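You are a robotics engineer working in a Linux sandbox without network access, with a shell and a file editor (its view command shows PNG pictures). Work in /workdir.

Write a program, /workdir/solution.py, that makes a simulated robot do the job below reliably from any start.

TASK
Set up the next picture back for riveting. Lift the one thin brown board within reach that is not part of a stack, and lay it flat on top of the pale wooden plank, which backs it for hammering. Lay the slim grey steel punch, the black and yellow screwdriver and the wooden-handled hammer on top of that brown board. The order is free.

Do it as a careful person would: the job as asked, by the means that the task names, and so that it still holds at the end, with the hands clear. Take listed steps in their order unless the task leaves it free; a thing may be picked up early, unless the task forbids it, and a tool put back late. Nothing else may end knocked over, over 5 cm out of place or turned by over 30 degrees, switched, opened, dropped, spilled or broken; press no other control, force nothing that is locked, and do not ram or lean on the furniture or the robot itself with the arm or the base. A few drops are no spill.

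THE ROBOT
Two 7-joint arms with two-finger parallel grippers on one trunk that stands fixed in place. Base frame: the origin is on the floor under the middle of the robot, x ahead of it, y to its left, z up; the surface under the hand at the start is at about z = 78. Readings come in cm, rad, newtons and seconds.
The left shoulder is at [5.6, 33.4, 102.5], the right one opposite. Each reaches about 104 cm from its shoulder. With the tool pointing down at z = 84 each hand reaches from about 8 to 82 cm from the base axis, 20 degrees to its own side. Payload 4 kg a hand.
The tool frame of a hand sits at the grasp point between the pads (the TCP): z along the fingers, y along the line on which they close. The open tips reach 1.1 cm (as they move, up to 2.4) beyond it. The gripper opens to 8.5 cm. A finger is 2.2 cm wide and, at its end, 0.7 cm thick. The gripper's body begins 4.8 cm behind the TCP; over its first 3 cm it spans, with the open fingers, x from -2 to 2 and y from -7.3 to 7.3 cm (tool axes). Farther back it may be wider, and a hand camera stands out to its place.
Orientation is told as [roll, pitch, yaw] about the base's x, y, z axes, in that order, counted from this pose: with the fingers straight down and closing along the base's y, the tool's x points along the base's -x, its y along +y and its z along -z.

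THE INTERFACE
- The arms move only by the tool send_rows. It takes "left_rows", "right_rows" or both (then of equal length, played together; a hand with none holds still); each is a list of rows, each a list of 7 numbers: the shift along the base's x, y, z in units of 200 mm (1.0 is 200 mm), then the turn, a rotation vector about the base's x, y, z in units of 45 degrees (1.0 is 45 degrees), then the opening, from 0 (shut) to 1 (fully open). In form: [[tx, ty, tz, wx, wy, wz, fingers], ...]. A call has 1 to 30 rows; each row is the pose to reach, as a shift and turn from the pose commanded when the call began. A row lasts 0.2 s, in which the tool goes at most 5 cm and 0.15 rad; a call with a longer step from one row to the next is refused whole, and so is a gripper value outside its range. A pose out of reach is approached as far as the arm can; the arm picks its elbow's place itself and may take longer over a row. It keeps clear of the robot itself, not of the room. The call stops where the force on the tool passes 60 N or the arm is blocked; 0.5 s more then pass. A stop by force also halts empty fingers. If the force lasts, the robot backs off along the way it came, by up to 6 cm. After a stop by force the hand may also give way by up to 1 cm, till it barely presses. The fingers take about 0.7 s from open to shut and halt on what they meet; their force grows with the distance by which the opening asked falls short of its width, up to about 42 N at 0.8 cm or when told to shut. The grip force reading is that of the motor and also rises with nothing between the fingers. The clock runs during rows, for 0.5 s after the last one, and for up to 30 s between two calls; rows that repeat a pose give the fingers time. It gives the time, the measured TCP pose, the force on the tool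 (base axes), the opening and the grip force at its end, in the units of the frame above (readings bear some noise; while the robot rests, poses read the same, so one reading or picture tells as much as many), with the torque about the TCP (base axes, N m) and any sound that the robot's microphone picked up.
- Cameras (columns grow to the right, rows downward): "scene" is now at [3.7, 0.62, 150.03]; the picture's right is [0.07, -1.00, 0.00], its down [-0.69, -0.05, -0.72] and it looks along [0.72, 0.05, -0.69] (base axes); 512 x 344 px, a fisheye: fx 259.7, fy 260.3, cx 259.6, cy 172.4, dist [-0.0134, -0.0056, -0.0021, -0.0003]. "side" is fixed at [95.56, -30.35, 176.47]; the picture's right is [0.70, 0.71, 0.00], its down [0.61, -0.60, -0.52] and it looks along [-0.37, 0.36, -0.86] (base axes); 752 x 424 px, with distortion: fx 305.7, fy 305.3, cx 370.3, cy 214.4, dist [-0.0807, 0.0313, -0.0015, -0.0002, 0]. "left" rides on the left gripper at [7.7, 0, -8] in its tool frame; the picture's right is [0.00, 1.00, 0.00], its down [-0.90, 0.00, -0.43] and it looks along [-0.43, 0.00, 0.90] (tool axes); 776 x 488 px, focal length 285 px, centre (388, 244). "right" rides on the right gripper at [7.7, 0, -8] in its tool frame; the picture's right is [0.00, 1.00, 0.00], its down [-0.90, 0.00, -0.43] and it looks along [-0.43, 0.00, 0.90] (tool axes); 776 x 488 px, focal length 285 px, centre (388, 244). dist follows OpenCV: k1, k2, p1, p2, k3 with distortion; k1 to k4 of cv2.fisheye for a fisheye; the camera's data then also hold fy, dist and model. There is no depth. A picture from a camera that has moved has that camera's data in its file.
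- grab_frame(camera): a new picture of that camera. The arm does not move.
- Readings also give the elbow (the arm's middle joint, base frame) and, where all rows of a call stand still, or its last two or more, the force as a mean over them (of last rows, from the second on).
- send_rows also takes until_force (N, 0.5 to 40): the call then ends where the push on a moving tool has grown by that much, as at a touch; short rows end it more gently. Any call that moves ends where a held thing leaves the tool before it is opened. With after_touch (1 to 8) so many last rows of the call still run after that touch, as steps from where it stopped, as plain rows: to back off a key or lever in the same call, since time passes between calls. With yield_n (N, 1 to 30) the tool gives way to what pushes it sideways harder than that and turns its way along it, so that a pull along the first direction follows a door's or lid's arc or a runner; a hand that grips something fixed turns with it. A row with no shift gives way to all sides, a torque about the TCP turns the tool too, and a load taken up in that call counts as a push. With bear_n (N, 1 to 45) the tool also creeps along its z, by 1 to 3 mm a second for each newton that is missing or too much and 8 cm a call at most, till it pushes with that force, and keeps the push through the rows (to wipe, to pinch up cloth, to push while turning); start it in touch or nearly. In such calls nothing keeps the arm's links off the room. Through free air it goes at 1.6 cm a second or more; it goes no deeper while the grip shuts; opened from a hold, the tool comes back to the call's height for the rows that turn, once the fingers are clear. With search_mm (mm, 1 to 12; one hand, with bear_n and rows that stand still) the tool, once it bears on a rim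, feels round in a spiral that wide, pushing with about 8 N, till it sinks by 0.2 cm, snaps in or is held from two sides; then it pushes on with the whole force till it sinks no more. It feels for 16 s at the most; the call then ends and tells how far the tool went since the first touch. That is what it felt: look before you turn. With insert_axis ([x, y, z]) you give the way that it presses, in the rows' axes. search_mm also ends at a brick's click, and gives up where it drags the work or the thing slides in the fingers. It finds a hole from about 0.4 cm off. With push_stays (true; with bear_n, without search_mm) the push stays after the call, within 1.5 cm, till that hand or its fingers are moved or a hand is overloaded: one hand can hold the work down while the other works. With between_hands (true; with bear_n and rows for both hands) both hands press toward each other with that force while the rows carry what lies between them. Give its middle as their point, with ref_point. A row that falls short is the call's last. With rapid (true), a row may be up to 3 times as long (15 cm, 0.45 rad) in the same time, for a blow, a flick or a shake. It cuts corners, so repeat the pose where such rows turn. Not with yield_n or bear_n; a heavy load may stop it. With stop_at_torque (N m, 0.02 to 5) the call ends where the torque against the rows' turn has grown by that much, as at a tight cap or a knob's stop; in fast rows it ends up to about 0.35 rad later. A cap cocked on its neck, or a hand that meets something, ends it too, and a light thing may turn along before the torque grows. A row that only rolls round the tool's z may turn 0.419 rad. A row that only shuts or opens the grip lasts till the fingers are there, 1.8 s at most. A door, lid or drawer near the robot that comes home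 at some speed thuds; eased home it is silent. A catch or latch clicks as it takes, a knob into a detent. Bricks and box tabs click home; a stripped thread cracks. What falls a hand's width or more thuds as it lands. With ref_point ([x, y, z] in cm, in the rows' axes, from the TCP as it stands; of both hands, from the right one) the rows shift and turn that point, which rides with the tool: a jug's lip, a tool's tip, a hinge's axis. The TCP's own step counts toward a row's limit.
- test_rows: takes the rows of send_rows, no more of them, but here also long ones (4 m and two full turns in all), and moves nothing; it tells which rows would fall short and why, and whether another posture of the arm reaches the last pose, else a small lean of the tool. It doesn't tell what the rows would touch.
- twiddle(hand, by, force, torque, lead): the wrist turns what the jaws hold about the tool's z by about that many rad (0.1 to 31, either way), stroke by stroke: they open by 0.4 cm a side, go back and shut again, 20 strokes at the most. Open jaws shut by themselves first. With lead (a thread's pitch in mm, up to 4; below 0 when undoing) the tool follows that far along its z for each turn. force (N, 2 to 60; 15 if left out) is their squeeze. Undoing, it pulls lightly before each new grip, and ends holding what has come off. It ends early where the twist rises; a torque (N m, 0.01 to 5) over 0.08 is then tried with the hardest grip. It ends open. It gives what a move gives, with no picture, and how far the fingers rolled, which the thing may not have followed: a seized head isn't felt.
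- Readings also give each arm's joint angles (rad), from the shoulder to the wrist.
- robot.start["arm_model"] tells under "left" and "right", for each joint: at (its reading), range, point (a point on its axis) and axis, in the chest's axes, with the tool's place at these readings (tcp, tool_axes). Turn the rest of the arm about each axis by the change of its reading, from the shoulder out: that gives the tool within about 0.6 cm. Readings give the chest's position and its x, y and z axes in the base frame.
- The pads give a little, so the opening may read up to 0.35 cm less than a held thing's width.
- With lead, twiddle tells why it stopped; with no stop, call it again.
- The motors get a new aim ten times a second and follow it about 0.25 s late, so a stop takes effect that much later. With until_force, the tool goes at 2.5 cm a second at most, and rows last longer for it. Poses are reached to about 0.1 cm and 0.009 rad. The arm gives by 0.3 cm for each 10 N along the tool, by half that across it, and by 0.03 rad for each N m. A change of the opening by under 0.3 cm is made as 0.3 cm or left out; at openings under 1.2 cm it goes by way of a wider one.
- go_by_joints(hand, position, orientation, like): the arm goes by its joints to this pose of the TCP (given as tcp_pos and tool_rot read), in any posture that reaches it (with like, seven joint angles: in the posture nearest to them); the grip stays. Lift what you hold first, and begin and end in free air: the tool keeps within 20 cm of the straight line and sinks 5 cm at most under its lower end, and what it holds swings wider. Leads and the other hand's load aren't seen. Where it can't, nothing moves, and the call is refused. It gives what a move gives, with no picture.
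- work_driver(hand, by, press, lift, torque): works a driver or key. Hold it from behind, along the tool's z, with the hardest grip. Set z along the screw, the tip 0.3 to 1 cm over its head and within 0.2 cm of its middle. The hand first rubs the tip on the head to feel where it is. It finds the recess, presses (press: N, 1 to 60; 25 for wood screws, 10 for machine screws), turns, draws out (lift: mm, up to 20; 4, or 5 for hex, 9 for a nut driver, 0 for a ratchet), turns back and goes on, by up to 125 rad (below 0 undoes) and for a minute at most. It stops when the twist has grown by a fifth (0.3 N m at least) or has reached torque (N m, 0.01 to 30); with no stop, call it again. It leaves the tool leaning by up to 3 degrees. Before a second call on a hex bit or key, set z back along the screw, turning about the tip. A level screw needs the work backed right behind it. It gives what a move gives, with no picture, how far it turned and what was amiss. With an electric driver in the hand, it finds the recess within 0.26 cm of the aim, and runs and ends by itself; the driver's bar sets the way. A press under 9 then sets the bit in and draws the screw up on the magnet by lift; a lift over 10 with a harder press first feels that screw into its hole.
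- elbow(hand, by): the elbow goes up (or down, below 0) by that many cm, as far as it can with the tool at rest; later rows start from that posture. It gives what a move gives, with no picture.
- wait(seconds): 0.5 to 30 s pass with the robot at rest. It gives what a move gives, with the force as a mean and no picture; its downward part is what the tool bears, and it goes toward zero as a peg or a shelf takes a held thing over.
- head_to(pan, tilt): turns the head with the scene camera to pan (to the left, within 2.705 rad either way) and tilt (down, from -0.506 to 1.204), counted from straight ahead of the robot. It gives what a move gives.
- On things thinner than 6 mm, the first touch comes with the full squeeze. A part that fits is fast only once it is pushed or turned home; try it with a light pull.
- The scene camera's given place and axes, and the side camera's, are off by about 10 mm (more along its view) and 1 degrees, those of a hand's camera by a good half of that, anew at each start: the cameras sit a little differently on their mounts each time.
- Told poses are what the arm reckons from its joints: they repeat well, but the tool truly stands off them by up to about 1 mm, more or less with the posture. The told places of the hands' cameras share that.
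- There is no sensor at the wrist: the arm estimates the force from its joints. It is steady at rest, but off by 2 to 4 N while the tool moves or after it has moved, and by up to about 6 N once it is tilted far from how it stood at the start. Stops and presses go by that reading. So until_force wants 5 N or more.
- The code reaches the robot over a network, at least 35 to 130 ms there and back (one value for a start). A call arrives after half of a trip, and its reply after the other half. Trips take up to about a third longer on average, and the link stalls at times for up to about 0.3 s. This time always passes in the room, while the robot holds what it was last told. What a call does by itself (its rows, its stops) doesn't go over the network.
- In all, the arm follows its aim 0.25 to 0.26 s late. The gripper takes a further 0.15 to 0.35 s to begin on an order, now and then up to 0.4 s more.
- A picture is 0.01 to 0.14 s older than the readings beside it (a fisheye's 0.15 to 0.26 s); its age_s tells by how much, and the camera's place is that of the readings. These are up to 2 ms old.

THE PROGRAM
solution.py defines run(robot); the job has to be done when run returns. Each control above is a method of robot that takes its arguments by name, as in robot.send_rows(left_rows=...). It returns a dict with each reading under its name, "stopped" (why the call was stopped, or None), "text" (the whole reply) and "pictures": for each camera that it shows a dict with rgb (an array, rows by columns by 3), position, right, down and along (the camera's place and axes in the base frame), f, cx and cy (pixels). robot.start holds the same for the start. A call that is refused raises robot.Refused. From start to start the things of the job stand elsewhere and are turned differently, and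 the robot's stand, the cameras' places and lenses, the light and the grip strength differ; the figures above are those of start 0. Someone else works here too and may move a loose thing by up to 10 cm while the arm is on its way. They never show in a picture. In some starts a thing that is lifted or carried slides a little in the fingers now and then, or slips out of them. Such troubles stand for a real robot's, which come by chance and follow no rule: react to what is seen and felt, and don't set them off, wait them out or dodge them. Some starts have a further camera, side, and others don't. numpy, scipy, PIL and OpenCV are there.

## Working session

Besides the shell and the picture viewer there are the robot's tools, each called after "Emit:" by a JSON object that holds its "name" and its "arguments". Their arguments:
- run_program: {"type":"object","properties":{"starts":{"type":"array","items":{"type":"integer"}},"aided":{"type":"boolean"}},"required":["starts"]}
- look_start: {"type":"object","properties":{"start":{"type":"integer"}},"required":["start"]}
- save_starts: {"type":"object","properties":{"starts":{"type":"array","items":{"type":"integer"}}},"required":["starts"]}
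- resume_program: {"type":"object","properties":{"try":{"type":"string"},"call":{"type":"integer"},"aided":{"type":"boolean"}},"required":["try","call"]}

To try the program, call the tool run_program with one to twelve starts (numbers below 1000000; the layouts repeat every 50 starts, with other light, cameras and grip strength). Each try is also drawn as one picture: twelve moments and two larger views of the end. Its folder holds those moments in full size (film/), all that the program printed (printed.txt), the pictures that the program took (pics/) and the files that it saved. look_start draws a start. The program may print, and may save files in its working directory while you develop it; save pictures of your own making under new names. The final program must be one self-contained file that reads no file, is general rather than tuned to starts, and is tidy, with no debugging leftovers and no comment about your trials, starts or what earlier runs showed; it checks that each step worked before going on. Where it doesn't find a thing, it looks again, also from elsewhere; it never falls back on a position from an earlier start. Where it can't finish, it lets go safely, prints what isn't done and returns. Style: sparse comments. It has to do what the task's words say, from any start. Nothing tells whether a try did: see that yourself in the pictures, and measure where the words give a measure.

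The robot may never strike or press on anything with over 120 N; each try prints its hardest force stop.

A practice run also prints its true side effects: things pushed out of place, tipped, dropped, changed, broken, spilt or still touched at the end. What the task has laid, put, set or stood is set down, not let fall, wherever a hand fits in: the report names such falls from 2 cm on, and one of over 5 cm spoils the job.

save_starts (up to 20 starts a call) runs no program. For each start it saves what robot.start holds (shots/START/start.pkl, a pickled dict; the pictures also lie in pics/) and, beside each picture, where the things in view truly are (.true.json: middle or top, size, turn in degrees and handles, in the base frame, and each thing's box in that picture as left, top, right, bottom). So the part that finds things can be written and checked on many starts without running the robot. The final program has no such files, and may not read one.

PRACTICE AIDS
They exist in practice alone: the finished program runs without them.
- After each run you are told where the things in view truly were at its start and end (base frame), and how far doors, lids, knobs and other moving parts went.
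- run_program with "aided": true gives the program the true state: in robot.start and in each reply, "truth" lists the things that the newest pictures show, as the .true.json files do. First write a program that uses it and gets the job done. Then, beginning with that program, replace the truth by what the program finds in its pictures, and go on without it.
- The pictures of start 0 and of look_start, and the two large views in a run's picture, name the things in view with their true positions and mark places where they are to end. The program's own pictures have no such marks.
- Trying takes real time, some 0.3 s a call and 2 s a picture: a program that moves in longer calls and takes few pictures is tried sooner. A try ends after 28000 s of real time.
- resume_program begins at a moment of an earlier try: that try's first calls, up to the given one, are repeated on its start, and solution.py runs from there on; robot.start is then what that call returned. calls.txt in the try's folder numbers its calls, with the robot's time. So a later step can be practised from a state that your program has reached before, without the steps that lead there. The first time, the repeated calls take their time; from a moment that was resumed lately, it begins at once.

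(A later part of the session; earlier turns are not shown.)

```bash
cd /workdir/dev; ls; wc -l p*.py; cat p0_head.py p1_arm.py p2_cam.py
```

```text
a.png
b.png
cal.pkl
calall.py
closetest.py
common.py
cover.py
crops.py
crops2.py
crops3.py
crops4.py
dbg.py
e1.py
e2.py
e3.py
e4.py
e5.py
e6.py
e7.py
ed.py
exp_lib.py
h24.py
hover.py
hts.py
kin0.py
lg.sh
maprun.py
maptest.py
maptest2.py
mk.py
mont.py
p0_head.py
p1_arm.py
p2_cam.py
p3a_stereo.py
p3b_slab.py
p3c_tool.py
p4_plan.py
p5_move.py
p6_job.py
plantest.py
punchprof.py
punchtest.py
punchvis.py
scene_0.png
scene_12.png
scene_24.png
scene_36.png
seetest.py
shapes.py
slabtest.py
slabvis.py
sm.sh
stest.py
stest2.py
stub.py
table.py
tooltest.py
v24.py
votes.py
votes2.py
  158 p0_head.py
  147 p1_arm.py
  161 p2_cam.py
   50 p3a_stereo.py
  113 p3b_slab.py
  149 p3c_tool.py
  236 p4_plan.py
   85 p5_move.py
  389 p6_job.py
   26 plantest.py
   20 punchprof.py
   23 punchtest.py
   12 punchvis.py
 1569 total
"""Lay the loose brown board on the plank, then the punch, screwdriver and hammer on the board.

Lengths are in cm and angles in rad, in the robot's base frame.
"""
import functools
import itertools
from dataclasses import dataclass, replace

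import cv2
import numpy as np
from scipy import ndimage
from scipy.optimize import least_squares
from scipy.spatial import cKDTree
from scipy.spatial.transform import Rotation

UP = np.array([0.0, 0.0, 1.0])
DOWN = np.diag([-1.0, 1.0, -1.0])
DEG = np.pi / 180
BENCH = 78.0
FULL_OPEN = 8.54
PINCH_OPENING = 3.4
LAY_OPENING = 3.8
LENS = np.array([7.7, 0.0, -8.0])
SIGHT = np.array([-0.22, 0.0, 0.975])
BASELINE = 7.0
NOTHING = np.zeros((0, 4))


class Trouble(Exception):
    """A step did not work."""


def need(done, what):
    if not done:
        raise Trouble(what)


# ---------------------------------------------------------------- geometry

def unit(v):
    return np.asarray(v, float) / np.linalg.norm(v)


def wrap(angle, period=2 * np.pi):
    return (angle + period / 2) % period - period / 2


def heading(angle):
    return np.array([np.cos(angle), np.sin(angle), 0.0])


def bearing(v):
    return np.arctan2(v[1], v[0])


def turn(rotvec):
    return cv2.Rodrigues(np.asarray(rotvec, float))[0]


def turn_of(matrix):
    return Rotation.from_matrix(matrix).as_rotvec()


def aim(azimuth, lean=0.0):
    """Tool axes with level jaws: the camera stands out, and the fingers lean, toward the azimuth."""
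    out = heading(azimuth)
    z = out * np.sin(lean) - UP * np.cos(lean)
    x = out * np.cos(lean) + UP * np.sin(lean)
    return np.column_stack([x, np.cross(z, x), z])


def sideways(azimuth, dip=0.0):
    """Tool axes with one jaw above the other, the fingers dipping toward the azimuth."""
    z = heading(azimuth) * np.cos(dip) - UP * np.sin(dip)
    x = unit(np.cross(z, UP))
    return np.column_stack([x, np.cross(z, x), z])


def straight(p0, r0, p1, r1, step=3.5, swing=0.12):
    w = turn_of(r1 @ r0.T)
    n = int(max(1, np.ceil(np.linalg.norm(p1 - p0) / step), np.ceil(np.linalg.norm(w) / swing)))
    return [(p0 + (p1 - p0) * i / n, turn(w * i / n) @ r0) for i in range(1, n + 1)]


def carried(balls, p, rot):
    """Balls (x, y, z, radius) of a local frame, placed at a pose."""
    return np.column_stack([p + balls[:, :3] @ rot.T, balls[:, 3]])


def chain(a, b, step=0.7):
    """Balls from ball a to ball b."""
    return np.linspace(a, b, int(np.linalg.norm(np.subtract(a, b)[:3]) / step) + 2)


# ---------------------------------------------------------------- the things

SLABS = {"board": (45.0, 22.2, 0.3), "plank": (30.0, 20.0, 1.2)}


@dataclass(frozen=True)
class Tool:
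    """A tool lying along its own x axis, heavy end first."""
    balls: np.ndarray
    grips: tuple        # where along it the fingers may close, best first
    thickness: float
    axis_height: float
    lane: float         # its place across the board
    sure: float         # the score from which a sighting of it is believed


TOOLS = {
    "hammer": Tool(
        np.vstack([chain((-10.5, -3.2, 1.2, 1.2), (-10.5, 3.2, 1.2, 1.2)),
                   chain((-9.0, 0, 1.2, 0.95), (10.4, 0, 1.0, 1.3))]),
        grips=(-6.5, -5.0, -3.5), thickness=2.0, axis_height=1.15, lane=4.8, sure=0.62),
    "screwdriver": Tool(
        np.vstack([chain((-8.6, 0, 0.85, 0.85), (-3.4, 0, 0.85, 0.85)),
                   chain((-2.2, 0, 0.8, 0.25), (9.2, 0, 0.7, 0.25))]),
        grips=(-5.0, -6.2, -7.4), thickness=1.7, axis_height=0.85, lane=-6.0, sure=0.68),
    "punch": Tool(
        chain((-4.1, 0, 0.45, 0.45), (4.2, 0, 0.45, 0.4)),
        grips=(-0.8,), thickness=0.9, axis_height=0.45, lane=-1.8, sure=0.6),
}


@dataclass(frozen=True)
class Thing:
    """A thing lying level; `at` is the middle of its outline, at the height of its underside."""
    name: str
    at: np.ndarray
    yaw: float

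    @property
    def axes(self):
        return turn(UP * self.yaw)

    @property
    def top(self):
        return self.at[2] + SLABS[self.name][2]

    def balls(self):
        if self.name in TOOLS:
            return carried(TOOLS[self.name].balls, self.at, self.axes)
        length, width, thickness = SLABS[self.name]
        u, v = np.meshgrid(np.linspace(-1, 1, 31) * length / 2, np.linspace(-1, 1, 15) * width / 2)
        half = np.full(u.size, thickness / 2)
        return carried(np.column_stack([u.ravel(), v.ravel(), half, half]), self.at, self.axes)

    def apart(self, other):
        """How far the ends of one have to move to lie where the other's do."""
        swing = abs(wrap(self.yaw - other.yaw, 2 * np.pi if self.name in ("hammer", "screwdriver") else np.pi))
        reach = np.linalg.norm(self.balls()[:, :2] - self.at[:2], axis=1).max()
        return np.linalg.norm(self.at - other.at) + reach * swing

    def inset(self, points):
        """How far inside a slab's outline the points lie, seen from above."""
        local = (np.asarray(points)[..., :3] - self.at) @ self.axes
        return np.min(np.array(SLABS[self.name][:2]) / 2 - np.abs(local[..., :2]), axis=-1)

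# ---------------------------------------------------------------- the arm

def tip_depth(width):
    """How far the finger tips reach beyond the TCP at this opening."""
    return np.sqrt(5.75 ** 2 - (3.7 - (FULL_OPEN - width) / 2) ** 2) - 3.3


@functools.lru_cache(None)
def hand_spheres(width):
    """The hand and wrist as spheres (x, y, z, radius) in the tool frame."""
    tip, half = tip_depth(width), width / 2
    knuckle = np.array([np.interp(width, [0, 4, FULL_OPEN], [5.5, 6.05, 6.2]),
                        np.interp(width, [0, 4, FULL_OPEN], [-6.35, -7.3, -8.7])])
    joint = np.array([half + 2.55, tip - 5.1])
    balls = []
    for side in (-1, 1):
        for x in (-0.75, 0.75):
            balls += [(x, side * (half + 0.35), tip - d, 0.35) for d in (0.3, 1.2, 2.2, 3.3)]
            balls.append((x * 1.7, side * (half + 0.8), tip - 4.5, 0.7))
            for s in (0, 0.5, 1):
                y, z = joint + s * (knuckle - joint)
                balls.append((x, side * y, z, 0.7))
        balls.append((0, side * 2.4, -8.0, 2.3))
        balls.append((5.3, side * 2.6, -15.5, 2.4))
    balls += [(8.1, 0, -9.9, 2.0), (-4.0, 0, -10.1, 2.4), (0, 0, -31.0, 5.6)]
    balls += [(0, 0, z, 4.0) for z in (-13.0, -17.0, -21.0, -25.0)]
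    return np.array(balls)


class Arm:
    def __init__(self, robot, hand):
        self.robot, self.hand = robot, hand
        model = robot.start["arm_model"][hand]
        chest = np.array(robot.start["chest axes"]).T
        origin = np.array(robot.start["chest position"])
        self.q0 = np.array(model["at"])
        self.low, self.high = np.array(model["range"]).T
        self.points = np.array(model["point"]) @ chest.T + origin
        self.axes = np.array([unit(a) for a in np.array(model["axis"]) @ chest.T])
        self.tcp0 = chest @ np.array(model["tcp"]) + origin
        self.tool0 = chest @ np.array(model["tool_axes"]).T
        tcp, self.upright, joints, axes = self.forward(np.zeros(7))
        self.shoulder = np.array([joints[0, 0], joints[0, 1], joints[1, 2]])
        self.upper, self.fore, self.wrist = np.diff([joints[1, 2], joints[3, 2], joints[5, 2], tcp[2]])
        self.signs = np.sign(axes[:, 1] + axes[:, 2])
        self.width = robot.start[hand + "_grip_width"]
        self.note(robot.start)

    def forward(self, q):
        rot, shift, points, axes = np.eye(3), np.zeros(3), [], []
        for point, axis, angle in zip(self.points, self.axes, q - self.q0):
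            points.append(rot @ point + shift)
            axes.append(rot @ axis)
            step = turn(axis * angle)
            shift = shift + rot @ (point - step @ point)
            rot = rot @ step
        return rot @ self.tcp0 + shift, rot @ self.tool0, np.array(points), np.array(axes)

    def posture(self, p, rot, like=None, slack=1.0):
        """Elbow-up joint angles for a pose, or None if it is not well within the joints' ranges."""
        to_wrist = p - self.wrist * rot[:, 2] - self.shoulder
        span = np.linalg.norm(to_wrist)
        if not 27.5 <= span <= self.upper + self.fore - slack:
            return None
        bend = np.arccos((span ** 2 - self.upper ** 2 - self.fore ** 2) / (2 * self.upper * self.fore))
        swing = bearing(to_wrist)
        drop = np.arccos(to_wrist[2] / span) - np.arcsin(self.fore * np.sin(bend) / span)
        m = turn([0, -drop - bend, 0]) @ turn([0, 0, -swing]) @ rot @ self.upright.T
        roll = np.arctan2(m[1, 2], m[0, 2])
        total = np.arctan2(m[1, 0] - m[0, 1], m[0, 0] + m[1, 1])
        flex = np.arccos(np.clip(m[2, 2], -1, 1))
        options = [wrap(self.signs * [swing, drop, 0, bend, a, b, total - a])
                   for a, b in ((roll, flex), (roll + np.pi, -flex))]
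        margin = np.array([0.2, 0.2, 0.2, 0, 0.3, 0.1, 0.2])
        options = [q for q in options if np.all((q > self.low + margin) & (q < self.high - margin))]
        like = np.array([0, 0, 0, 0, 0, 1.0, 0]) if like is None else like
        return min(options, key=lambda q: np.sum((q - like)[4:] ** 2 * [2, 2, 1]), default=None)

    def balls(self):
        """The whole arm as it stands."""
        joints = self.forward(self.q)[2]
        links = np.pad([self.shoulder - UP * 14, self.shoulder, joints[3], joints[5], self.p - self.rot[:, 2] * 4],
                       ((0, 0), (0, 1)), constant_values=6.0)
        return np.vstack([chain(a, b, 3.0) for a, b in zip(links, links[1:])])

    def note(self, reply, goal=None):
        """Keep a reply's readings, and tell whether the hand arrived at the goal."""
        read = lambda name: np.array(reply[f"{self.hand}_{name}"])
        self.q, self.force, self.torque = read("joint angles"), read("wrist_force"), read("torque")
        self.gap, self.stopped = float(read("grip_width")), reply.get("stopped")
        self.at = read("tcp_pos"), Rotation.from_euler("xyz", read("tool_rot")).as_matrix() @ DOWN
        self.p, self.rot = self.at
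        if goal is None or self.stopped:
            return False
        if np.linalg.norm(goal[0] - self.p) > 0.7 or np.linalg.norm(turn_of(goal[1] @ self.rot.T)) > 0.07:
            return False
        self.p, self.rot = goal
        return True

    def play(self, poses, width=None, **options):
        if width is not None:
            self.width = width
        opening = float(np.clip(self.width / FULL_OPEN, 0, 1))
        for first in range(0, len(poses), 30):
            part = poses[first:first + 30]
            rows = [[*((p - self.p) / 20).tolist(), *(turn_of(r @ self.rot.T) / (45 * DEG)).tolist(), opening]
                    for p, r in part]
            if not self.note(self.robot.send_rows(**{self.hand + "_rows": rows}, **options), part[-1]):
                return False
        return True

    def line(self, p, rot=None, step=3.5, swing=0.12, **options):
        rot = self.rot if rot is None else rot
        return self.play(straight(self.p, self.rot, np.asarray(p, float), rot, step, swing), **options)

    def grip(self, width):
        self.play([(self.p, self.rot)] * 3, width)

    def sweep(self, q, p, rot, lift=0.0):
        """Poses along an even turn of the joints from here to q, arched by `lift` and bent to end at the pose."""
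        shares = np.linspace(0, 1, int(max(np.abs(q - self.q).max(), 3 * lift) / 0.02) + 3)
        arch = np.array([0, -self.signs[1] * lift, 0, 0, 0, 0, 0])
        raw = [self.forward(self.q + (q - self.q) * k + arch * np.sin(np.pi * k) ** 0.7)[:2] for k in shares]
        (p0, r0), (p1, r1) = raw[0], raw[-1]
        w0, w1 = turn_of(self.rot @ r0.T), turn_of(rot @ r1.T)
        fine = [(a + (self.p - p0) * (1 - k) + (p - p1) * k, turn(w0 * (1 - k) + w1 * k) @ r)
                for k, (a, r) in zip(shares, raw)]
        poses, last = [], fine[0]
        for before, (a, r) in zip(fine, fine[1:]):
            if np.linalg.norm(a - last[0]) > 4.0 or np.linalg.norm(turn_of(r @ last[1].T)) > 0.13:
                poses.append(before)
                last = before
        return poses + [(p, rot)]

    def settle(self, q, p, rot):
        """Take the planned posture, if the arm has picked another."""
        if np.abs(self.q - q)[:4].max() < 0.25 and np.linalg.norm(self.p - p) < 0.1:
            return True
        angles = Rotation.from_matrix(rot @ DOWN).as_euler("xyz")
        try:
            reply = self.robot.go_by_joints(hand=self.hand, position=p.tolist(), orientation=angles.tolist(),
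                                            like=q.tolist())
        except self.robot.Refused:
            return np.linalg.norm(self.p - p) < 0.1
        self.note(reply)
        return self.line(p, rot)

# ---------------------------------------------------------------- cameras

class Grid:
    """A top-down raster of the bench: rows run along x, columns along y."""

    def __init__(self, x0, x1, y0, y1, cell):
        self.x0, self.y0, self.cell = x0, y0, cell
        self.shape = int((x1 - x0) / cell), int((y1 - y0) / cell)

    @classmethod
    def around(cls, p, radius, cell):
        return cls(p[0] - radius, p[0] + radius, p[1] - radius, p[1] + radius, cell)

    def place(self, row, col, z):
        row, col = np.broadcast_arrays(row, col)
        return np.stack([self.x0 + row * self.cell, self.y0 + col * self.cell, np.full(row.shape, z)], -1)

    def points(self, z):
        return self.place(*np.indices(self.shape), z)

    def index(self, p):
        p = np.asarray(p)
        return (np.clip(np.rint((p[..., 0] - self.x0) / self.cell).astype(int), 0, self.shape[0] - 1),
                np.clip(np.rint((p[..., 1] - self.y0) / self.cell).astype(int), 0, self.shape[1] - 1))


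class View:
    """A picture with its camera's pose. `mount` corrects the told pose: a shift and a turn in camera axes."""

    def __init__(self, picture, mount=np.zeros(6), arm=None):
        self.rgb = np.ascontiguousarray(picture["rgb"])
        self.told = (np.array(picture["position"], float),
                     np.column_stack([picture[k] for k in ("right", "down", "along")]))
        self.focal = np.array([picture["f"], picture.get("fy", picture["f"])])
        self.centre = np.array([picture["cx"], picture["cy"]]) - 0.5
        self.fisheye = np.array(picture["dist"]) if picture.get("model") == "fisheye" else None
        self.hand = None if arm is None else (*arm.at, arm.gap)
        self.set_mount(mount)
        self.mask_hand()

    def set_mount(self, mount):
        self.eye = self.told[0] + self.told[1] @ mount[:3]
        self.axes = self.told[1] @ turn(mount[3:])

    def mask_hand(self):
        self.clear = np.zeros(self.rgb.shape[:2], np.uint8)
        self.clear[3:-3, 3:-3] = 1
        if self.hand is not None:
            p, rot, gap = self.hand
            balls = hand_spheres(round(gap, 1))
            palm = np.array([(0, y, -6.5, 1.7) for y in (-2.5, 2.5)])
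            parts = [palm]
            for side in (-1, 1):
                own = balls[(balls[:, 1] * side > 0) & (balls[:, 3] < 1)]
                parts += [own[own[:, 3] < 0.5], own[own[:, 3] > 0.5], own[np.abs(own[:, 2] + 2) < 1.5]]
            box = np.array(list(itertools.product((-1, 1), repeat=3)))
            for part in parts:
                corners = (part[:, None, :3] + box * (part[:, None, 3:] + 0.3)).reshape(-1, 3)
                pixels = np.clip(self.project(p + corners @ rot.T), -2000, 2000)
                cv2.fillConvexPoly(self.clear, cv2.convexHull(pixels.astype(np.int32)), 0)

    def hide_columns(self, tops):
        """Mask what stands between the camera and the bench."""
        tops = tops[(tops - self.eye) @ self.axes[:, 2] > 4]
        widths = 1.5 * self.focal[0] / ((tops - self.eye) @ self.axes[:, 2])
        ends = [np.clip(self.project(p), -3000, 3000).astype(int).tolist() for p in (tops, tops * [1, 1, 0] + UP * (BENCH + 2))]
        for top, foot, width in zip(*ends, widths):
            cv2.line(self.clear, top, foot, 0, int(width) + 1)

    def hide_slab(self, slab):
        points = slab.at + outline(slab.name)[0] @ slab.axes.T
        pixels = self.project(points[(points - self.eye) @ self.axes[:, 2] > 3])
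        if len(pixels):
            cv2.fillConvexPoly(self.clear, cv2.convexHull(np.clip(pixels, -3000, 3000).astype(np.int32)), 0)

    def project(self, points):
        c = (points - self.eye) @ self.axes
        if self.fisheye is None:
            return c[..., :2] / np.maximum(c[..., 2:], 1e-3) * self.focal + self.centre
        radius = np.maximum(np.linalg.norm(c[..., :2], axis=-1, keepdims=True), 1e-9)
        angle = np.arctan2(radius, c[..., 2:])
        return c[..., :2] / radius * angle * np.polyval([*self.fisheye[::-1], 1], angle ** 2) * self.focal + self.centre

    def rays(self, pixels):
        xy = (np.asarray(pixels, float) - self.centre) / self.focal
        if self.fisheye is not None:
            radius = np.maximum(np.linalg.norm(xy, axis=-1, keepdims=True), 1e-9)
            angle = radius
            for _ in range(5):
                angle = radius / np.polyval([*self.fisheye[::-1], 1], angle ** 2)
            xy = xy / radius * np.tan(angle)
        return np.concatenate([xy, np.ones_like(xy[..., :1])], -1) @ self.axes.T

    def onto(self, pixels, z):
        rays = self.rays(pixels)
        return self.eye + rays * ((z - self.eye[2]) / rays[..., 2])[..., None]

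    def sample(self, points, image=None):
        """The picture at a 2-D array of points, and whether each is in sight."""
        pixels = np.clip(self.project(points), -9, 2000).astype(np.float32)
        values = cv2.remap(self.rgb if image is None else image, pixels, None, cv2.INTER_LINEAR,
                           borderMode=cv2.BORDER_REPLICATE)
        return values, cv2.remap(self.clear, pixels, None, cv2.INTER_NEAREST) > 0

    def sharpness(self, points):
        """Pixels per cm of a level surface, in its most foreshortened direction."""
        away = points - self.eye
        distance = np.linalg.norm(away, axis=-1)
        return self.focal[0] * np.abs(away[..., 2]) / distance / np.maximum(away @ self.axes[:, 2], 0.3 * distance)


def log_grey(rgb):
    return np.log(cv2.cvtColor(rgb, cv2.COLOR_RGB2GRAY).astype(np.float32) + 8)


def match_bench(a, b, z, grid, reach):
    """Pixel pairs of bench details that two views both show."""
    (ia, oka), (ib, okb) = (v.sample(grid.points(z)) for v in (a, b))
    ga, gb = (cv2.GaussianBlur(log_grey(i), (0, 0), 0.8) for i in (ia, ib))
    half, span = 11, int(reach / grid.cell)
    usable = oka & okb & (np.minimum(a.sharpness(grid.points(z)), b.sharpness(grid.points(z))) > 2.8)
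    usable = cv2.erode(usable.astype(np.uint8), np.ones((2 * half + 5,) * 2), borderValue=0)
    rim = half + span + 1
    usable[:rim] = usable[-rim:] = usable[:, :rim] = usable[:, -rim:] = 0
    corners = cv2.goodFeaturesToTrack(ga, 120, 0.01, 14, mask=usable, blockSize=9)
    pairs = []
    for col, row in ([] if corners is None else corners[:, 0].astype(int)):
        patch = ga[row - half:row + half + 1, col - half:col + half + 1]
        fit = cv2.matchTemplate(gb[row - rim:row + rim + 1, col - rim:col + rim + 1], patch, cv2.TM_CCOEFF_NORMED)
        i, j = np.unravel_index(fit.argmax(), fit.shape)
        if fit[i, j] < 0.8 or not (0 < i < len(fit) - 1 and 0 < j < len(fit) - 1):
            continue
        top = fit[i - 1:i + 2, j - 1:j + 2]
        slope = np.array([top[2, 1] - top[0, 1], top[1, 2] - top[1, 0]]) / 2
        mixed = (top[2, 2] + top[0, 0] - top[0, 2] - top[2, 0]) / 4
        bend = np.array([[top[2, 1] + top[0, 1] - 2 * top[1, 1], mixed], [mixed, top[1, 2] + top[1, 0] - 2 * top[1, 1]]])
        if np.linalg.eigvalsh(bend).max() < -0.012:
            shift = np.array([i, j]) - span - 1 - np.clip(np.linalg.solve(bend, slope), -1, 1)
            pairs.append([a.project(grid.place(row, col, z)), b.project(grid.place(row + shift[0], col + shift[1], z))])
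    return np.array(pairs).reshape(-1, 2, 2)


def calibrate(views):
    """The hand camera's mounting error that makes the views agree on the bench."""
    grid, mount = Grid(22, 112, -56, 64, 0.15), np.zeros(6)
    spread = np.array([0.6, 0.6, 0.6, 0.012, 0.012, 0.012])
    for reach, tolerances in ((3.6, (1.0, 0.4, 0.15)), (0.6, (0.1, 0.05))):
        matches = [(a, b, match_bench(a, b, BENCH, grid, reach)) for a, b in itertools.combinations(views, 2)]

        def misfit(mount, tolerance):
            for view in views:
                view.set_mount(mount)
            gaps = np.concatenate([np.linalg.norm(a.onto(m[:, 0], BENCH) - b.onto(m[:, 1], BENCH), axis=1)
                                   for a, b, m in matches])
            return np.r_[np.sqrt(np.log1p((gaps / tolerance) ** 2)), mount / spread]

        for tolerance in tolerances:
            mount = least_squares(misfit, mount, x_scale=spread, args=(tolerance,), max_nfev=40).x
        misfit(mount, 1.0)
    return mount
```

```bash
cd /workdir/dev; cat p3a_stereo.py p3b_slab.py
```

```text
def stereo(a, b, cell=0.15, radius=42.0):
    """From two views a short level step apart: raised points, the bench behind each, and marks that lie flat."""
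    step = b.eye - a.eye
    middle = a.onto(a.centre - [0, 60], BENCH) + step / 2
    ticks = np.arange(-radius, radius, cell)
    bench = np.stack(np.meshgrid(ticks, ticks), -1) @ turn(UP * bearing(step))[:, :2].T + np.r_[middle[:2], BENCH]
    (ia, oka), (ib, okb) = a.sample(bench), b.sample(bench)
    ga, gb = (cv2.GaussianBlur(log_grey(i), (0, 0), 0.7) for i in (ia, ib))
    gb += np.median((ga - gb)[oka & okb])
    matcher = cv2.StereoSGBM_create(-6, 48, 5, 200, 2400, 1, 31, 12, 60, 1, cv2.StereoSGBM_MODE_HH4)
    shift = matcher.compute(*(np.uint8(np.clip((g - 2.2) * 75, 0, 255)) for g in (ga, gb))).astype(np.float32) / 16
    row, col = np.indices(ga.shape, np.float32)
    visible = oka & okb & (cv2.remap(okb.astype(np.uint8), col - shift, row, cv2.INTER_NEAREST) > 0)
    visible = ndimage.binary_erosion(visible, iterations=4) & (a.sharpness(bench) > 3.2)
    contrast = lambda grey, dx=1, dy=0: cv2.blur(cv2.Sobel(grey, -1, dx, dy) ** 2, (7, 7))
    as_flat, as_raised = contrast(ga - gb), contrast(ga - cv2.remap(gb, col - shift, row, cv2.INTER_LINEAR))
    # An edge tells its height only where it crosses the step.
    crossing = contrast(ga) / (contrast(ga, 0, 1) + 0.01)
    raised = visible & (crossing > 0.12) & (shift > 0) & (as_flat > 4 * as_raised + 0.02)
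    flat = visible & (crossing > 0.7) & (contrast(ga) > 8 * as_flat + 0.05)
    share = shift[raised] * cell / (shift[raised] * cell + np.linalg.norm(step))
    return bench[raised] + (a.eye - bench[raised]) * share[:, None], bench[raised], bench[flat]


class Mapper:
    """Finds what stands up from the bench; a mark that any pair of views saw lying flat is never taken for that."""
    grid = Grid(0, 130, -90, 110, 0.25)

    def __init__(self):
        self.flat = np.zeros(self.grid.shape, bool)

    def tops(self, pairs):
        found = [stereo(*pair) for pair in pairs]
        for _, _, marks in found:
            self.flat[self.grid.index(marks)] = True
        return np.vstack([summits(points[~self.flat[self.grid.index(behind)] | (points[:, 2] > BENCH + 3)])
                          for points, behind, _ in found])


def summits(points):
    """The top (x, y, z) of each square cm that enough raised points fall in."""
    points = points[(points[:, 2] > BENCH + 0.6) & (points[:, 2] < BENCH + 22)]
    cells, owner, counts = np.unique(np.rint(points[:, :2]), axis=0, return_inverse=True, return_counts=True)
    by_cell = points[np.lexsort((-points[:, 2], owner.ravel())), 2]
    full = counts >= 16
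    tops = np.column_stack([cells[full], by_cell[(np.cumsum(counts) - counts)[full] + 10]])
    company = cKDTree(tops).query_ball_point(tops, 2.3, return_length=True)
    return tops[company >= 4]


# ---------------------------------------------------------------- finding the board and the plank

def warmth(rgb):
    red, blue = rgb[..., 0].astype(np.float32), rgb[..., 2].astype(np.float32)
    return (red - blue) / (red + blue + 30)


def guess_slabs(name, views, heights):
    """Rough places of evenly warm-coloured rectangles of this slab's size, best first."""
    grid, (length, width, thickness) = Grid(10, 110, -50, 80, 1.0), SLABS[name]
    neutral = np.percentile(np.concatenate([warmth(v.rgb)[v.clear > 0][::50] for v in views]), 30)
    masks = []
    for view in views:
        grey = log_grey(view.rgb)
        rough = cv2.blur(np.abs(cv2.GaussianBlur(grey, (0, 0), 1.3) - cv2.GaussianBlur(grey, (0, 0), 3)), (7, 7))
        plain = rough < (0.009 if name == "board" else 0.03)
        masks.append(np.float32((warmth(cv2.blur(view.rgb, (5, 5))) > neutral + 0.1) & plain) * 2 - 1)
    offsets, guesses = Grid(-30, 31, -30, 31, 1.0).points(0.0), []
    for z in heights:
        points = grid.points(z + thickness)
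        votes = [(value, ok * view.sharpness(points) ** 3) for view, mask in zip(views, masks)
                 for value, ok in [view.sample(points, mask)]]
        vote = np.float32(sum(v * w for v, w in votes) / (sum(w for _, w in votes) + 10))
        for yaw in np.arange(0, 180, 5) * DEG:
            inset = Thing(name, np.zeros(3), yaw).inset(offsets)
            inside, ring = inset > 0, (inset < 0) & (inset > -3)
            score = cv2.filter2D(vote, -1, np.float32(inside / inside.sum() - ring / ring.sum()),
                                 borderType=cv2.BORDER_CONSTANT)
            row, col = np.unravel_index(score.argmax(), score.shape)
            guesses.append((score[row, col], Thing(name, grid.place(row, col, z), yaw)))
    return sorted(guesses, key=lambda g: -g[0])


def outline(name):
    """Points along a slab's top edge in its own frame, and their outward normals."""
    length, width, thickness = SLABS[name]
    points, normals = [], []
    for normal, reach, span in ((0, length, width), (np.pi, length, width), (np.pi / 2, width, length),
                                (-np.pi / 2, width, length)):
        for s in np.arange(1.5 - span / 2, span / 2 - 1, 1.2):
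            points.append(heading(normal) * reach / 2 + heading(normal + np.pi / 2) * s + UP * thickness)
            normals.append(heading(normal))
    return np.array(points), np.array(normals)


def edge_marks(view, name, at, axes, reach):
    """Where a picture shows a slab's edges near the supposed ones: (index, point, pixel, image normal)."""
    points, normals = outline(name)
    world, outward = at + points @ axes.T, normals @ axes.T
    pixels = view.project(world)
    run = view.project(world + np.cross(axes[:, 2], outward) * 0.2) - pixels
    across = run[:, ::-1] * [1, -1] / np.maximum(np.linalg.norm(run, axis=1, keepdims=True), 1e-9)
    scale = np.sum((view.project(world + outward * 0.2) - pixels) * across, axis=1) / 0.2
    across *= np.sign(scale)[:, None]
    steps = np.linspace(-1, 1, 61) * np.clip(np.abs(scale) * reach + 2, 3, 30)[:, None]
    probe = np.clip(pixels[:, None] + across[:, None] * steps[..., None], -9, 2000).astype(np.float32)
    red = cv2.GaussianBlur(np.float32(view.rgb @ [1.0, 0.0, -0.8]), (0, 0), 1.2)
    inner, outer = (cv2.remap(red, probe + np.float32(across[:, None] * k), None, cv2.INTER_LINEAR) for k in (-1, 1))
    fall = ndimage.gaussian_filter1d(inner - outer, 1.5, axis=1)
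    best = fall.argmax(axis=1)
    index = np.arange(len(points))
    found = (cv2.remap(view.clear, probe, None, cv2.INTER_NEAREST).all(axis=1) & (fall[index, best] > 5)
             & (best > 1) & (best < 59) & (np.abs(scale) > 0.8))
    return index[found], points[found], probe[index, best][found], across[found]


def edge_errors(view, marks, at, axes):
    _, points, pixels, across = marks
    return np.sum((view.project(at + points @ axes.T) - pixels) * across, axis=1)


def softened(errors):
    return np.sign(errors) * np.sqrt(np.log1p(errors ** 2))


def fit_slab(slab, views, free_height=False, reaches=(2.5, 1.2, 0.5)):
    """Fit a slab to its edges. Returns it, the share of its outline that was confirmed, and its tilt."""
    spread = np.array([3, 3, 2, 0.05, 0.05, 0.1]) * (1 if free_height else np.array([1, 1, 1e-3, 1e-3, 1e-3, 1]))
    pose = lambda x: (slab.at + x[:3], turn([x[3], x[4], 0]) @ turn(UP * (slab.yaw + x[5])))
    x = np.zeros(6)
    for reach in reaches:
        marks = [edge_marks(view, slab.name, *pose(x), reach) for view in views]
        errors = lambda x: np.concatenate([edge_errors(v, m, *pose(x)) for v, m in zip(views, marks)])
        x = least_squares(lambda x: np.r_[softened(errors(x) / (1.5 * reach)), x / spread], x, x_scale=spread,
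                          max_nfev=25).x
    confirmed = np.unique(np.concatenate([m[0] for m in marks])[np.abs(errors(x)) < 1.3])
    return Thing(slab.name, slab.at + x[:3], slab.yaw + x[5]), len(confirmed) / len(outline(slab.name)[0]), np.hypot(*x[3:5])


def find_slab(name, views, heights, least=1.25):
    """The slab as the views show it, with its yaw toward the robot's left, or None."""
    score, guess = guess_slabs(name, views, heights)[0]
    slab, support, _ = fit_slab(guess, views, free_height=len(heights) > 1)
    LOG("slab", name, score, slab, support)
    return replace(slab, yaw=slab.yaw % np.pi) if score > least and support > 0.5 else None


def align(view, slabs):
    """The mounting error of a view's camera that brings the known slabs onto their edges."""
    mount, spread = np.zeros(6), np.array([1, 1, 1.5, 0.02, 0.02, 0.02])
    for reach in (3.5, 1.5, 0.6):
        marks = [edge_marks(view, slab.name, slab.at, slab.axes, reach) for slab in slabs]

        def misfit(mount):
            view.set_mount(mount)
            errors = np.concatenate([edge_errors(view, m, slab.at, slab.axes) for slab, m in zip(slabs, marks)])
            return np.r_[softened(errors / reach), mount / spread]

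        mount = least_squares(misfit, mount, x_scale=spread, max_nfev=25).x
        view.set_mount(mount)
    return mount
```

```bash
cd /workdir/dev; cat p3c_tool.py
```

```text
# ---------------------------------------------------------------- finding the tools

WARM, DARK, ODD, YELLOW, SEEN, STREAK = range(6)


def beside(u0, u1, v0, v1):
    return [(u0, u1, v0, v1), (u0, u1, -v1, -v0)]


def shadows(starts, length, near, far, amount):
    return [(DARK, [(u, u + length, *sorted(side * np.array(near)))], [(u, u + length, *sorted(side * np.array(far)))], amount)
            for u in starts for side in (-1, 1)]


# Each cue says that a feature is stronger in the first boxes than in the second, by about the given amount.
# A box is (from, to) along the tool and (from, to) across it.
HAMMER_HEAD = [
    (WARM, [(-9.2, -7.0, -0.7, 0.7)], [(-11.3, -9.6, -0.8, 0.8)], 0.25),
    (ODD, beside(-11.2, -9.8, 1.2, 3.4), beside(-8.0, -6.0, 2.0, 4.0), 0.15),
    (ODD, beside(-11.2, -9.8, 1.2, 3.4), [(-15.5, -13.5, -3.5, 3.5)], 0.15)]
CUES = {
    "hammer": [
        *HAMMER_HEAD,
        *[(WARM, [(u, u + 5.2, -0.7, 0.7)], beside(u, u + 5.2, 1.5, 2.6), 0.25) for u in (-9.2, -4.0, 1.2, 6.4)],
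        (WARM, [(9.5, 11.6, -0.8, 0.8)], [(12.0, 14.0, -0.8, 0.8)], 0.25)],
    "hammer on wood": [*HAMMER_HEAD, *shadows((-8.0, 1.5), 9.5, (0.9, 1.7), (2.5, 3.3), 0.06)],
    "screwdriver": [
        *[(ODD, beside(u, u + 3.2, 0.2, 0.75), beside(u, u + 3.2, 1.6, 2.4), 0.2) for u in (-9.3, -6.1)],
        (ODD, [(-9.3, -7.8, -0.7, 0.7)], [(-11.4, -9.9, -0.7, 0.7)], 0.2),
        (DARK, [(-4.2, -3.0, -0.6, 0.6)], beside(-1.8, 1.0, 0.4, 1.0), 0.2),
        (DARK, [(-8.7, -4.7, -1.0, 1.0)], beside(-8.7, -4.7, 1.8, 2.6), 0.1),
        *[(YELLOW, [(u, u + 2.0, -0.8, 0.8)], [(-3.8, -3.1, -0.6, 0.6)], 0.12) for u in (-8.7, -6.7)],
        (WARM, [(-2.9, -2.1, -0.4, 0.4)], [(-4.2, -3.1, -0.6, 0.6)], 0.15),
        (ODD, [(-1.5, 9.0, -0.25, 0.25)], beside(-1.5, 9.0, 0.7, 1.3), 0.1)],
    "punch": [
        *shadows((-4.2, -1.1), 3.1, (0.4, 0.9), (1.4, 2.1), 0.1),
        *[(STREAK, [(u, u + 2.1, -0.25, 0.25)], beside(u, u + 2.1, 0.5, 1.1), 0.075) for u in (-4.3, -2.2, -0.1)],
        (ODD, [(-4.5, -3.5, -0.5, 0.5)], [(-5.8, -4.8, -0.5, 0.5)], 0.15),
        (ODD, [(3.0, 4.3, -0.25, 0.25)], [*beside(3.0, 4.3, 0.6, 1.2), (4.9, 6.2, -0.25, 0.25)], 0.1),
        (DARK, beside(0.0, 2.0, 0.3, 0.7), beside(3.2, 5.0, 0.4, 0.9), 0.125)],
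}


def features(view, grid, z):
    """Maps of how each spot stands out from its surroundings, and of its yellowness, visibility and shade."""
    rgb, seen = view.sample(grid.points(z))
    ground = cv2.medianBlur(rgb, int(4.5 / grid.cell) * 2 + 1)
    warm, dark = (warmth(rgb) - warmth(ground)) / 0.22, (log_grey(ground) - log_grey(rgb)) / 0.6
    yellow = np.maximum(warmth(rgb) - 0.22, 0) / 0.15
    return [*(np.tanh(m) * seen for m in (warm, dark, np.hypot(warm, dark), yellow)), np.float32(seen), log_grey(rgb)]


def match_tool(name, view, around, radius, yaws, cell):
    """The best places for a tool within `radius` of a point, for each yaw, as (score, thing)."""
    pad, long = 16.0, 2.5 * cell
    grid = Grid.around(around, radius + pad, cell)
    marks = features(view, grid, around[2] + TOOLS[name].axis_height * 1.2)
    cues = CUES.get(name + " on wood", CUES[name]) if around[2] > BENCH + 0.5 else CUES[name]
    nu, nv, mu, mv = (int(n) for n in (radius / long, radius / cell, pad / long, 4.5 / cell))
    matches = []
    for yaw in yaws:
        steps = turn(UP * yaw)[:2, :2] * [long, cell]
        origin = around[:2] - steps @ [nu + mu, nv + mv]
        warp = np.column_stack([steps, origin - [grid.x0, grid.y0]])[::-1][:, [1, 0, 2]] / cell
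        layers = [cv2.warpAffine(m, warp, (2 * (nv + mv) + 1, 2 * (nu + mu) + 1),
                                 flags=cv2.WARP_INVERSE_MAP | cv2.INTER_LINEAR) for m in marks]
        streak = cv2.morphologyEx(cv2.blur(layers[STREAK], (1, int(0.6 / long) * 2 + 1)), cv2.MORPH_TOPHAT,
                                  np.ones((1, int(0.49 / cell) * 2 + 1)))
        layers[STREAK] = np.minimum(streak / 0.6, 0.4) * layers[SEEN]
        sums = [cv2.integral(layer, sdepth=cv2.CV_32F) for layer in layers]

        def mean(feature, box):
            u0, u1 = (int(round(mu + 0.5 + u / long)) for u in box[:2])
            v0, v1 = (int(round(mv + 0.5 + v / cell)) for v in box[2:])
            rows = [s[u1:u1 + 2 * nu + 1] - s[u0:u0 + 2 * nu + 1] for s in (sums[feature], sums[SEEN])]
            total, seen = (r[:, v1:v1 + 2 * nv + 1] - r[:, v0:v0 + 2 * nv + 1] for r in rows)
            return total / np.where(seen > 0.5 * (u1 - u0) * (v1 - v0), seen, np.float32(np.nan))

        votes = []
        for feature, inside, outside, amount in cues:
            lead = (functools.reduce(np.fmin, [mean(feature, b) for b in inside])
                    - functools.reduce(np.fmax, [mean(feature, b) for b in outside]))
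            votes.append(lead / (amount + np.abs(lead)))
        votes = np.nan_to_num(votes, nan=0.3)
        score = 0.7 * votes.mean(axis=0) + 0.3 * votes.min(axis=0)
        for _ in range(3 if radius > 10 else 1):
            i, j = np.unravel_index(score.argmax(), score.shape)
            matches.append((score[i, j], Thing(name, np.r_[around[:2] + steps @ [i - nu, j - nv], around[2]], yaw)))
            score[max(0, i - 12):i + 12, max(0, j - 4):j + 5] = -1
    return sorted(matches, key=lambda m: -m[0])


def sight_of(thing, view):
    """How sharply a view shows a thing, counting hidden parts as nothing."""
    points = thing.balls()[None, :, :3]
    return np.mean(view.sample(points)[1]) ** 4 * view.sharpness(thing.at)


def refine_tool(thing, views, radius=0.8):
    """The score and place of a tool near a guess, from the views that show it best."""
    views = sorted(views, key=lambda view: -sight_of(thing, view))[:3]
    yaws = thing.yaw + np.arange(-6, 6.1, 1.5) * DEG
    fits = [match_tool(thing.name, view, thing.at, radius, yaws, 0.08 if thing.name == "punch" else 0.12)[0]
            for view in views if sight_of(thing, view) >= 0.6 * sight_of(thing, views[0])]
    fits.sort(key=lambda m: -m[0])
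    return np.mean([score for score, _ in fits[:2]]), fits[0][1]


def disagreement(thing, a, b, heights):
    """How unlike two views show a thing's place, if what is there stands at each of these heights."""
    balls = thing.balls()[TOOLS[thing.name].balls[:, 3] > 0.3]
    strip = balls[:, None, :3] + np.linspace(-1.3, 1.3, 21)[:, None] * thing.axes[:, 1] * balls[:, None, 3:]
    strip = cv2.resize(strip, None, fx=1, fy=5)
    ribbed = lambda view, points: cv2.Sobel(log_grey(view.sample(points)[0]), -1, 1, 0)
    own, pixels = ribbed(a, strip), a.project(strip)
    return np.array([np.abs(own - ribbed(b, a.onto(pixels, thing.at[2] + h))).mean() for h in heights])


def relief(thing, pairs):
    """A bonus if something stands up there about as high as the tool would, else a penalty."""
    across = np.abs([np.sin(bearing(b.eye - a.eye) - thing.yaw) for a, b in pairs])
    worth = np.array([min(sight_of(thing, view) for view in pair) for pair in pairs]) * (0.3 + across)
    used = np.flatnonzero(worth >= 0.5 * worth.max())
    heights, expected = np.arange(-1.0, 2.6, 0.1), TOOLS[thing.name].axis_height
    height = heights[np.argmin(sum(disagreement(thing, *pairs[i], heights) for i in used))]
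    miss = max(0.7 * expected - height, height - 2 * expected - 0.3)
    trust = np.clip(across[used].max() / 0.2 - 1, 0, 1)
    return (0.08 - 0.3 * np.clip(miss / 0.3, 0, 1)) * trust


def find_tools(name, pairs, z, possible, around=None):
    """Likely places of a tool, as (score, thing), in the middles of the pairs of views or around a point."""
    yaws, cell = np.arange(0, 360, 6) * DEG, 0.15 if name == "punch" else 0.2
    views = list(pairs[0]) if len(pairs) == 1 else [pair[i % 2] for i, pair in enumerate(pairs)]
    spacing, slack = (2.5, 0.8) if around is None else (1.0, 0.45)
    matches = []
    for view in views:
        middle, radius = (view.onto(view.centre - [0, 50], z), 27) if around is None else (np.r_[around[:2], z], 14)
        matches += match_tool(name, view, middle, radius, yaws, cell)
    distinct = []
    for _, thing in sorted(matches, key=lambda m: -m[0]):
        if all(thing.apart(other) > spacing for other in distinct) and possible(thing):
            distinct.append(thing)
            if len(distinct) == 14:
                break
    refined = [refine_tool(thing, views, slack) for thing in distinct]
    return [(score + relief(thing, pairs), thing) for score, thing in refined if possible(thing)]
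```

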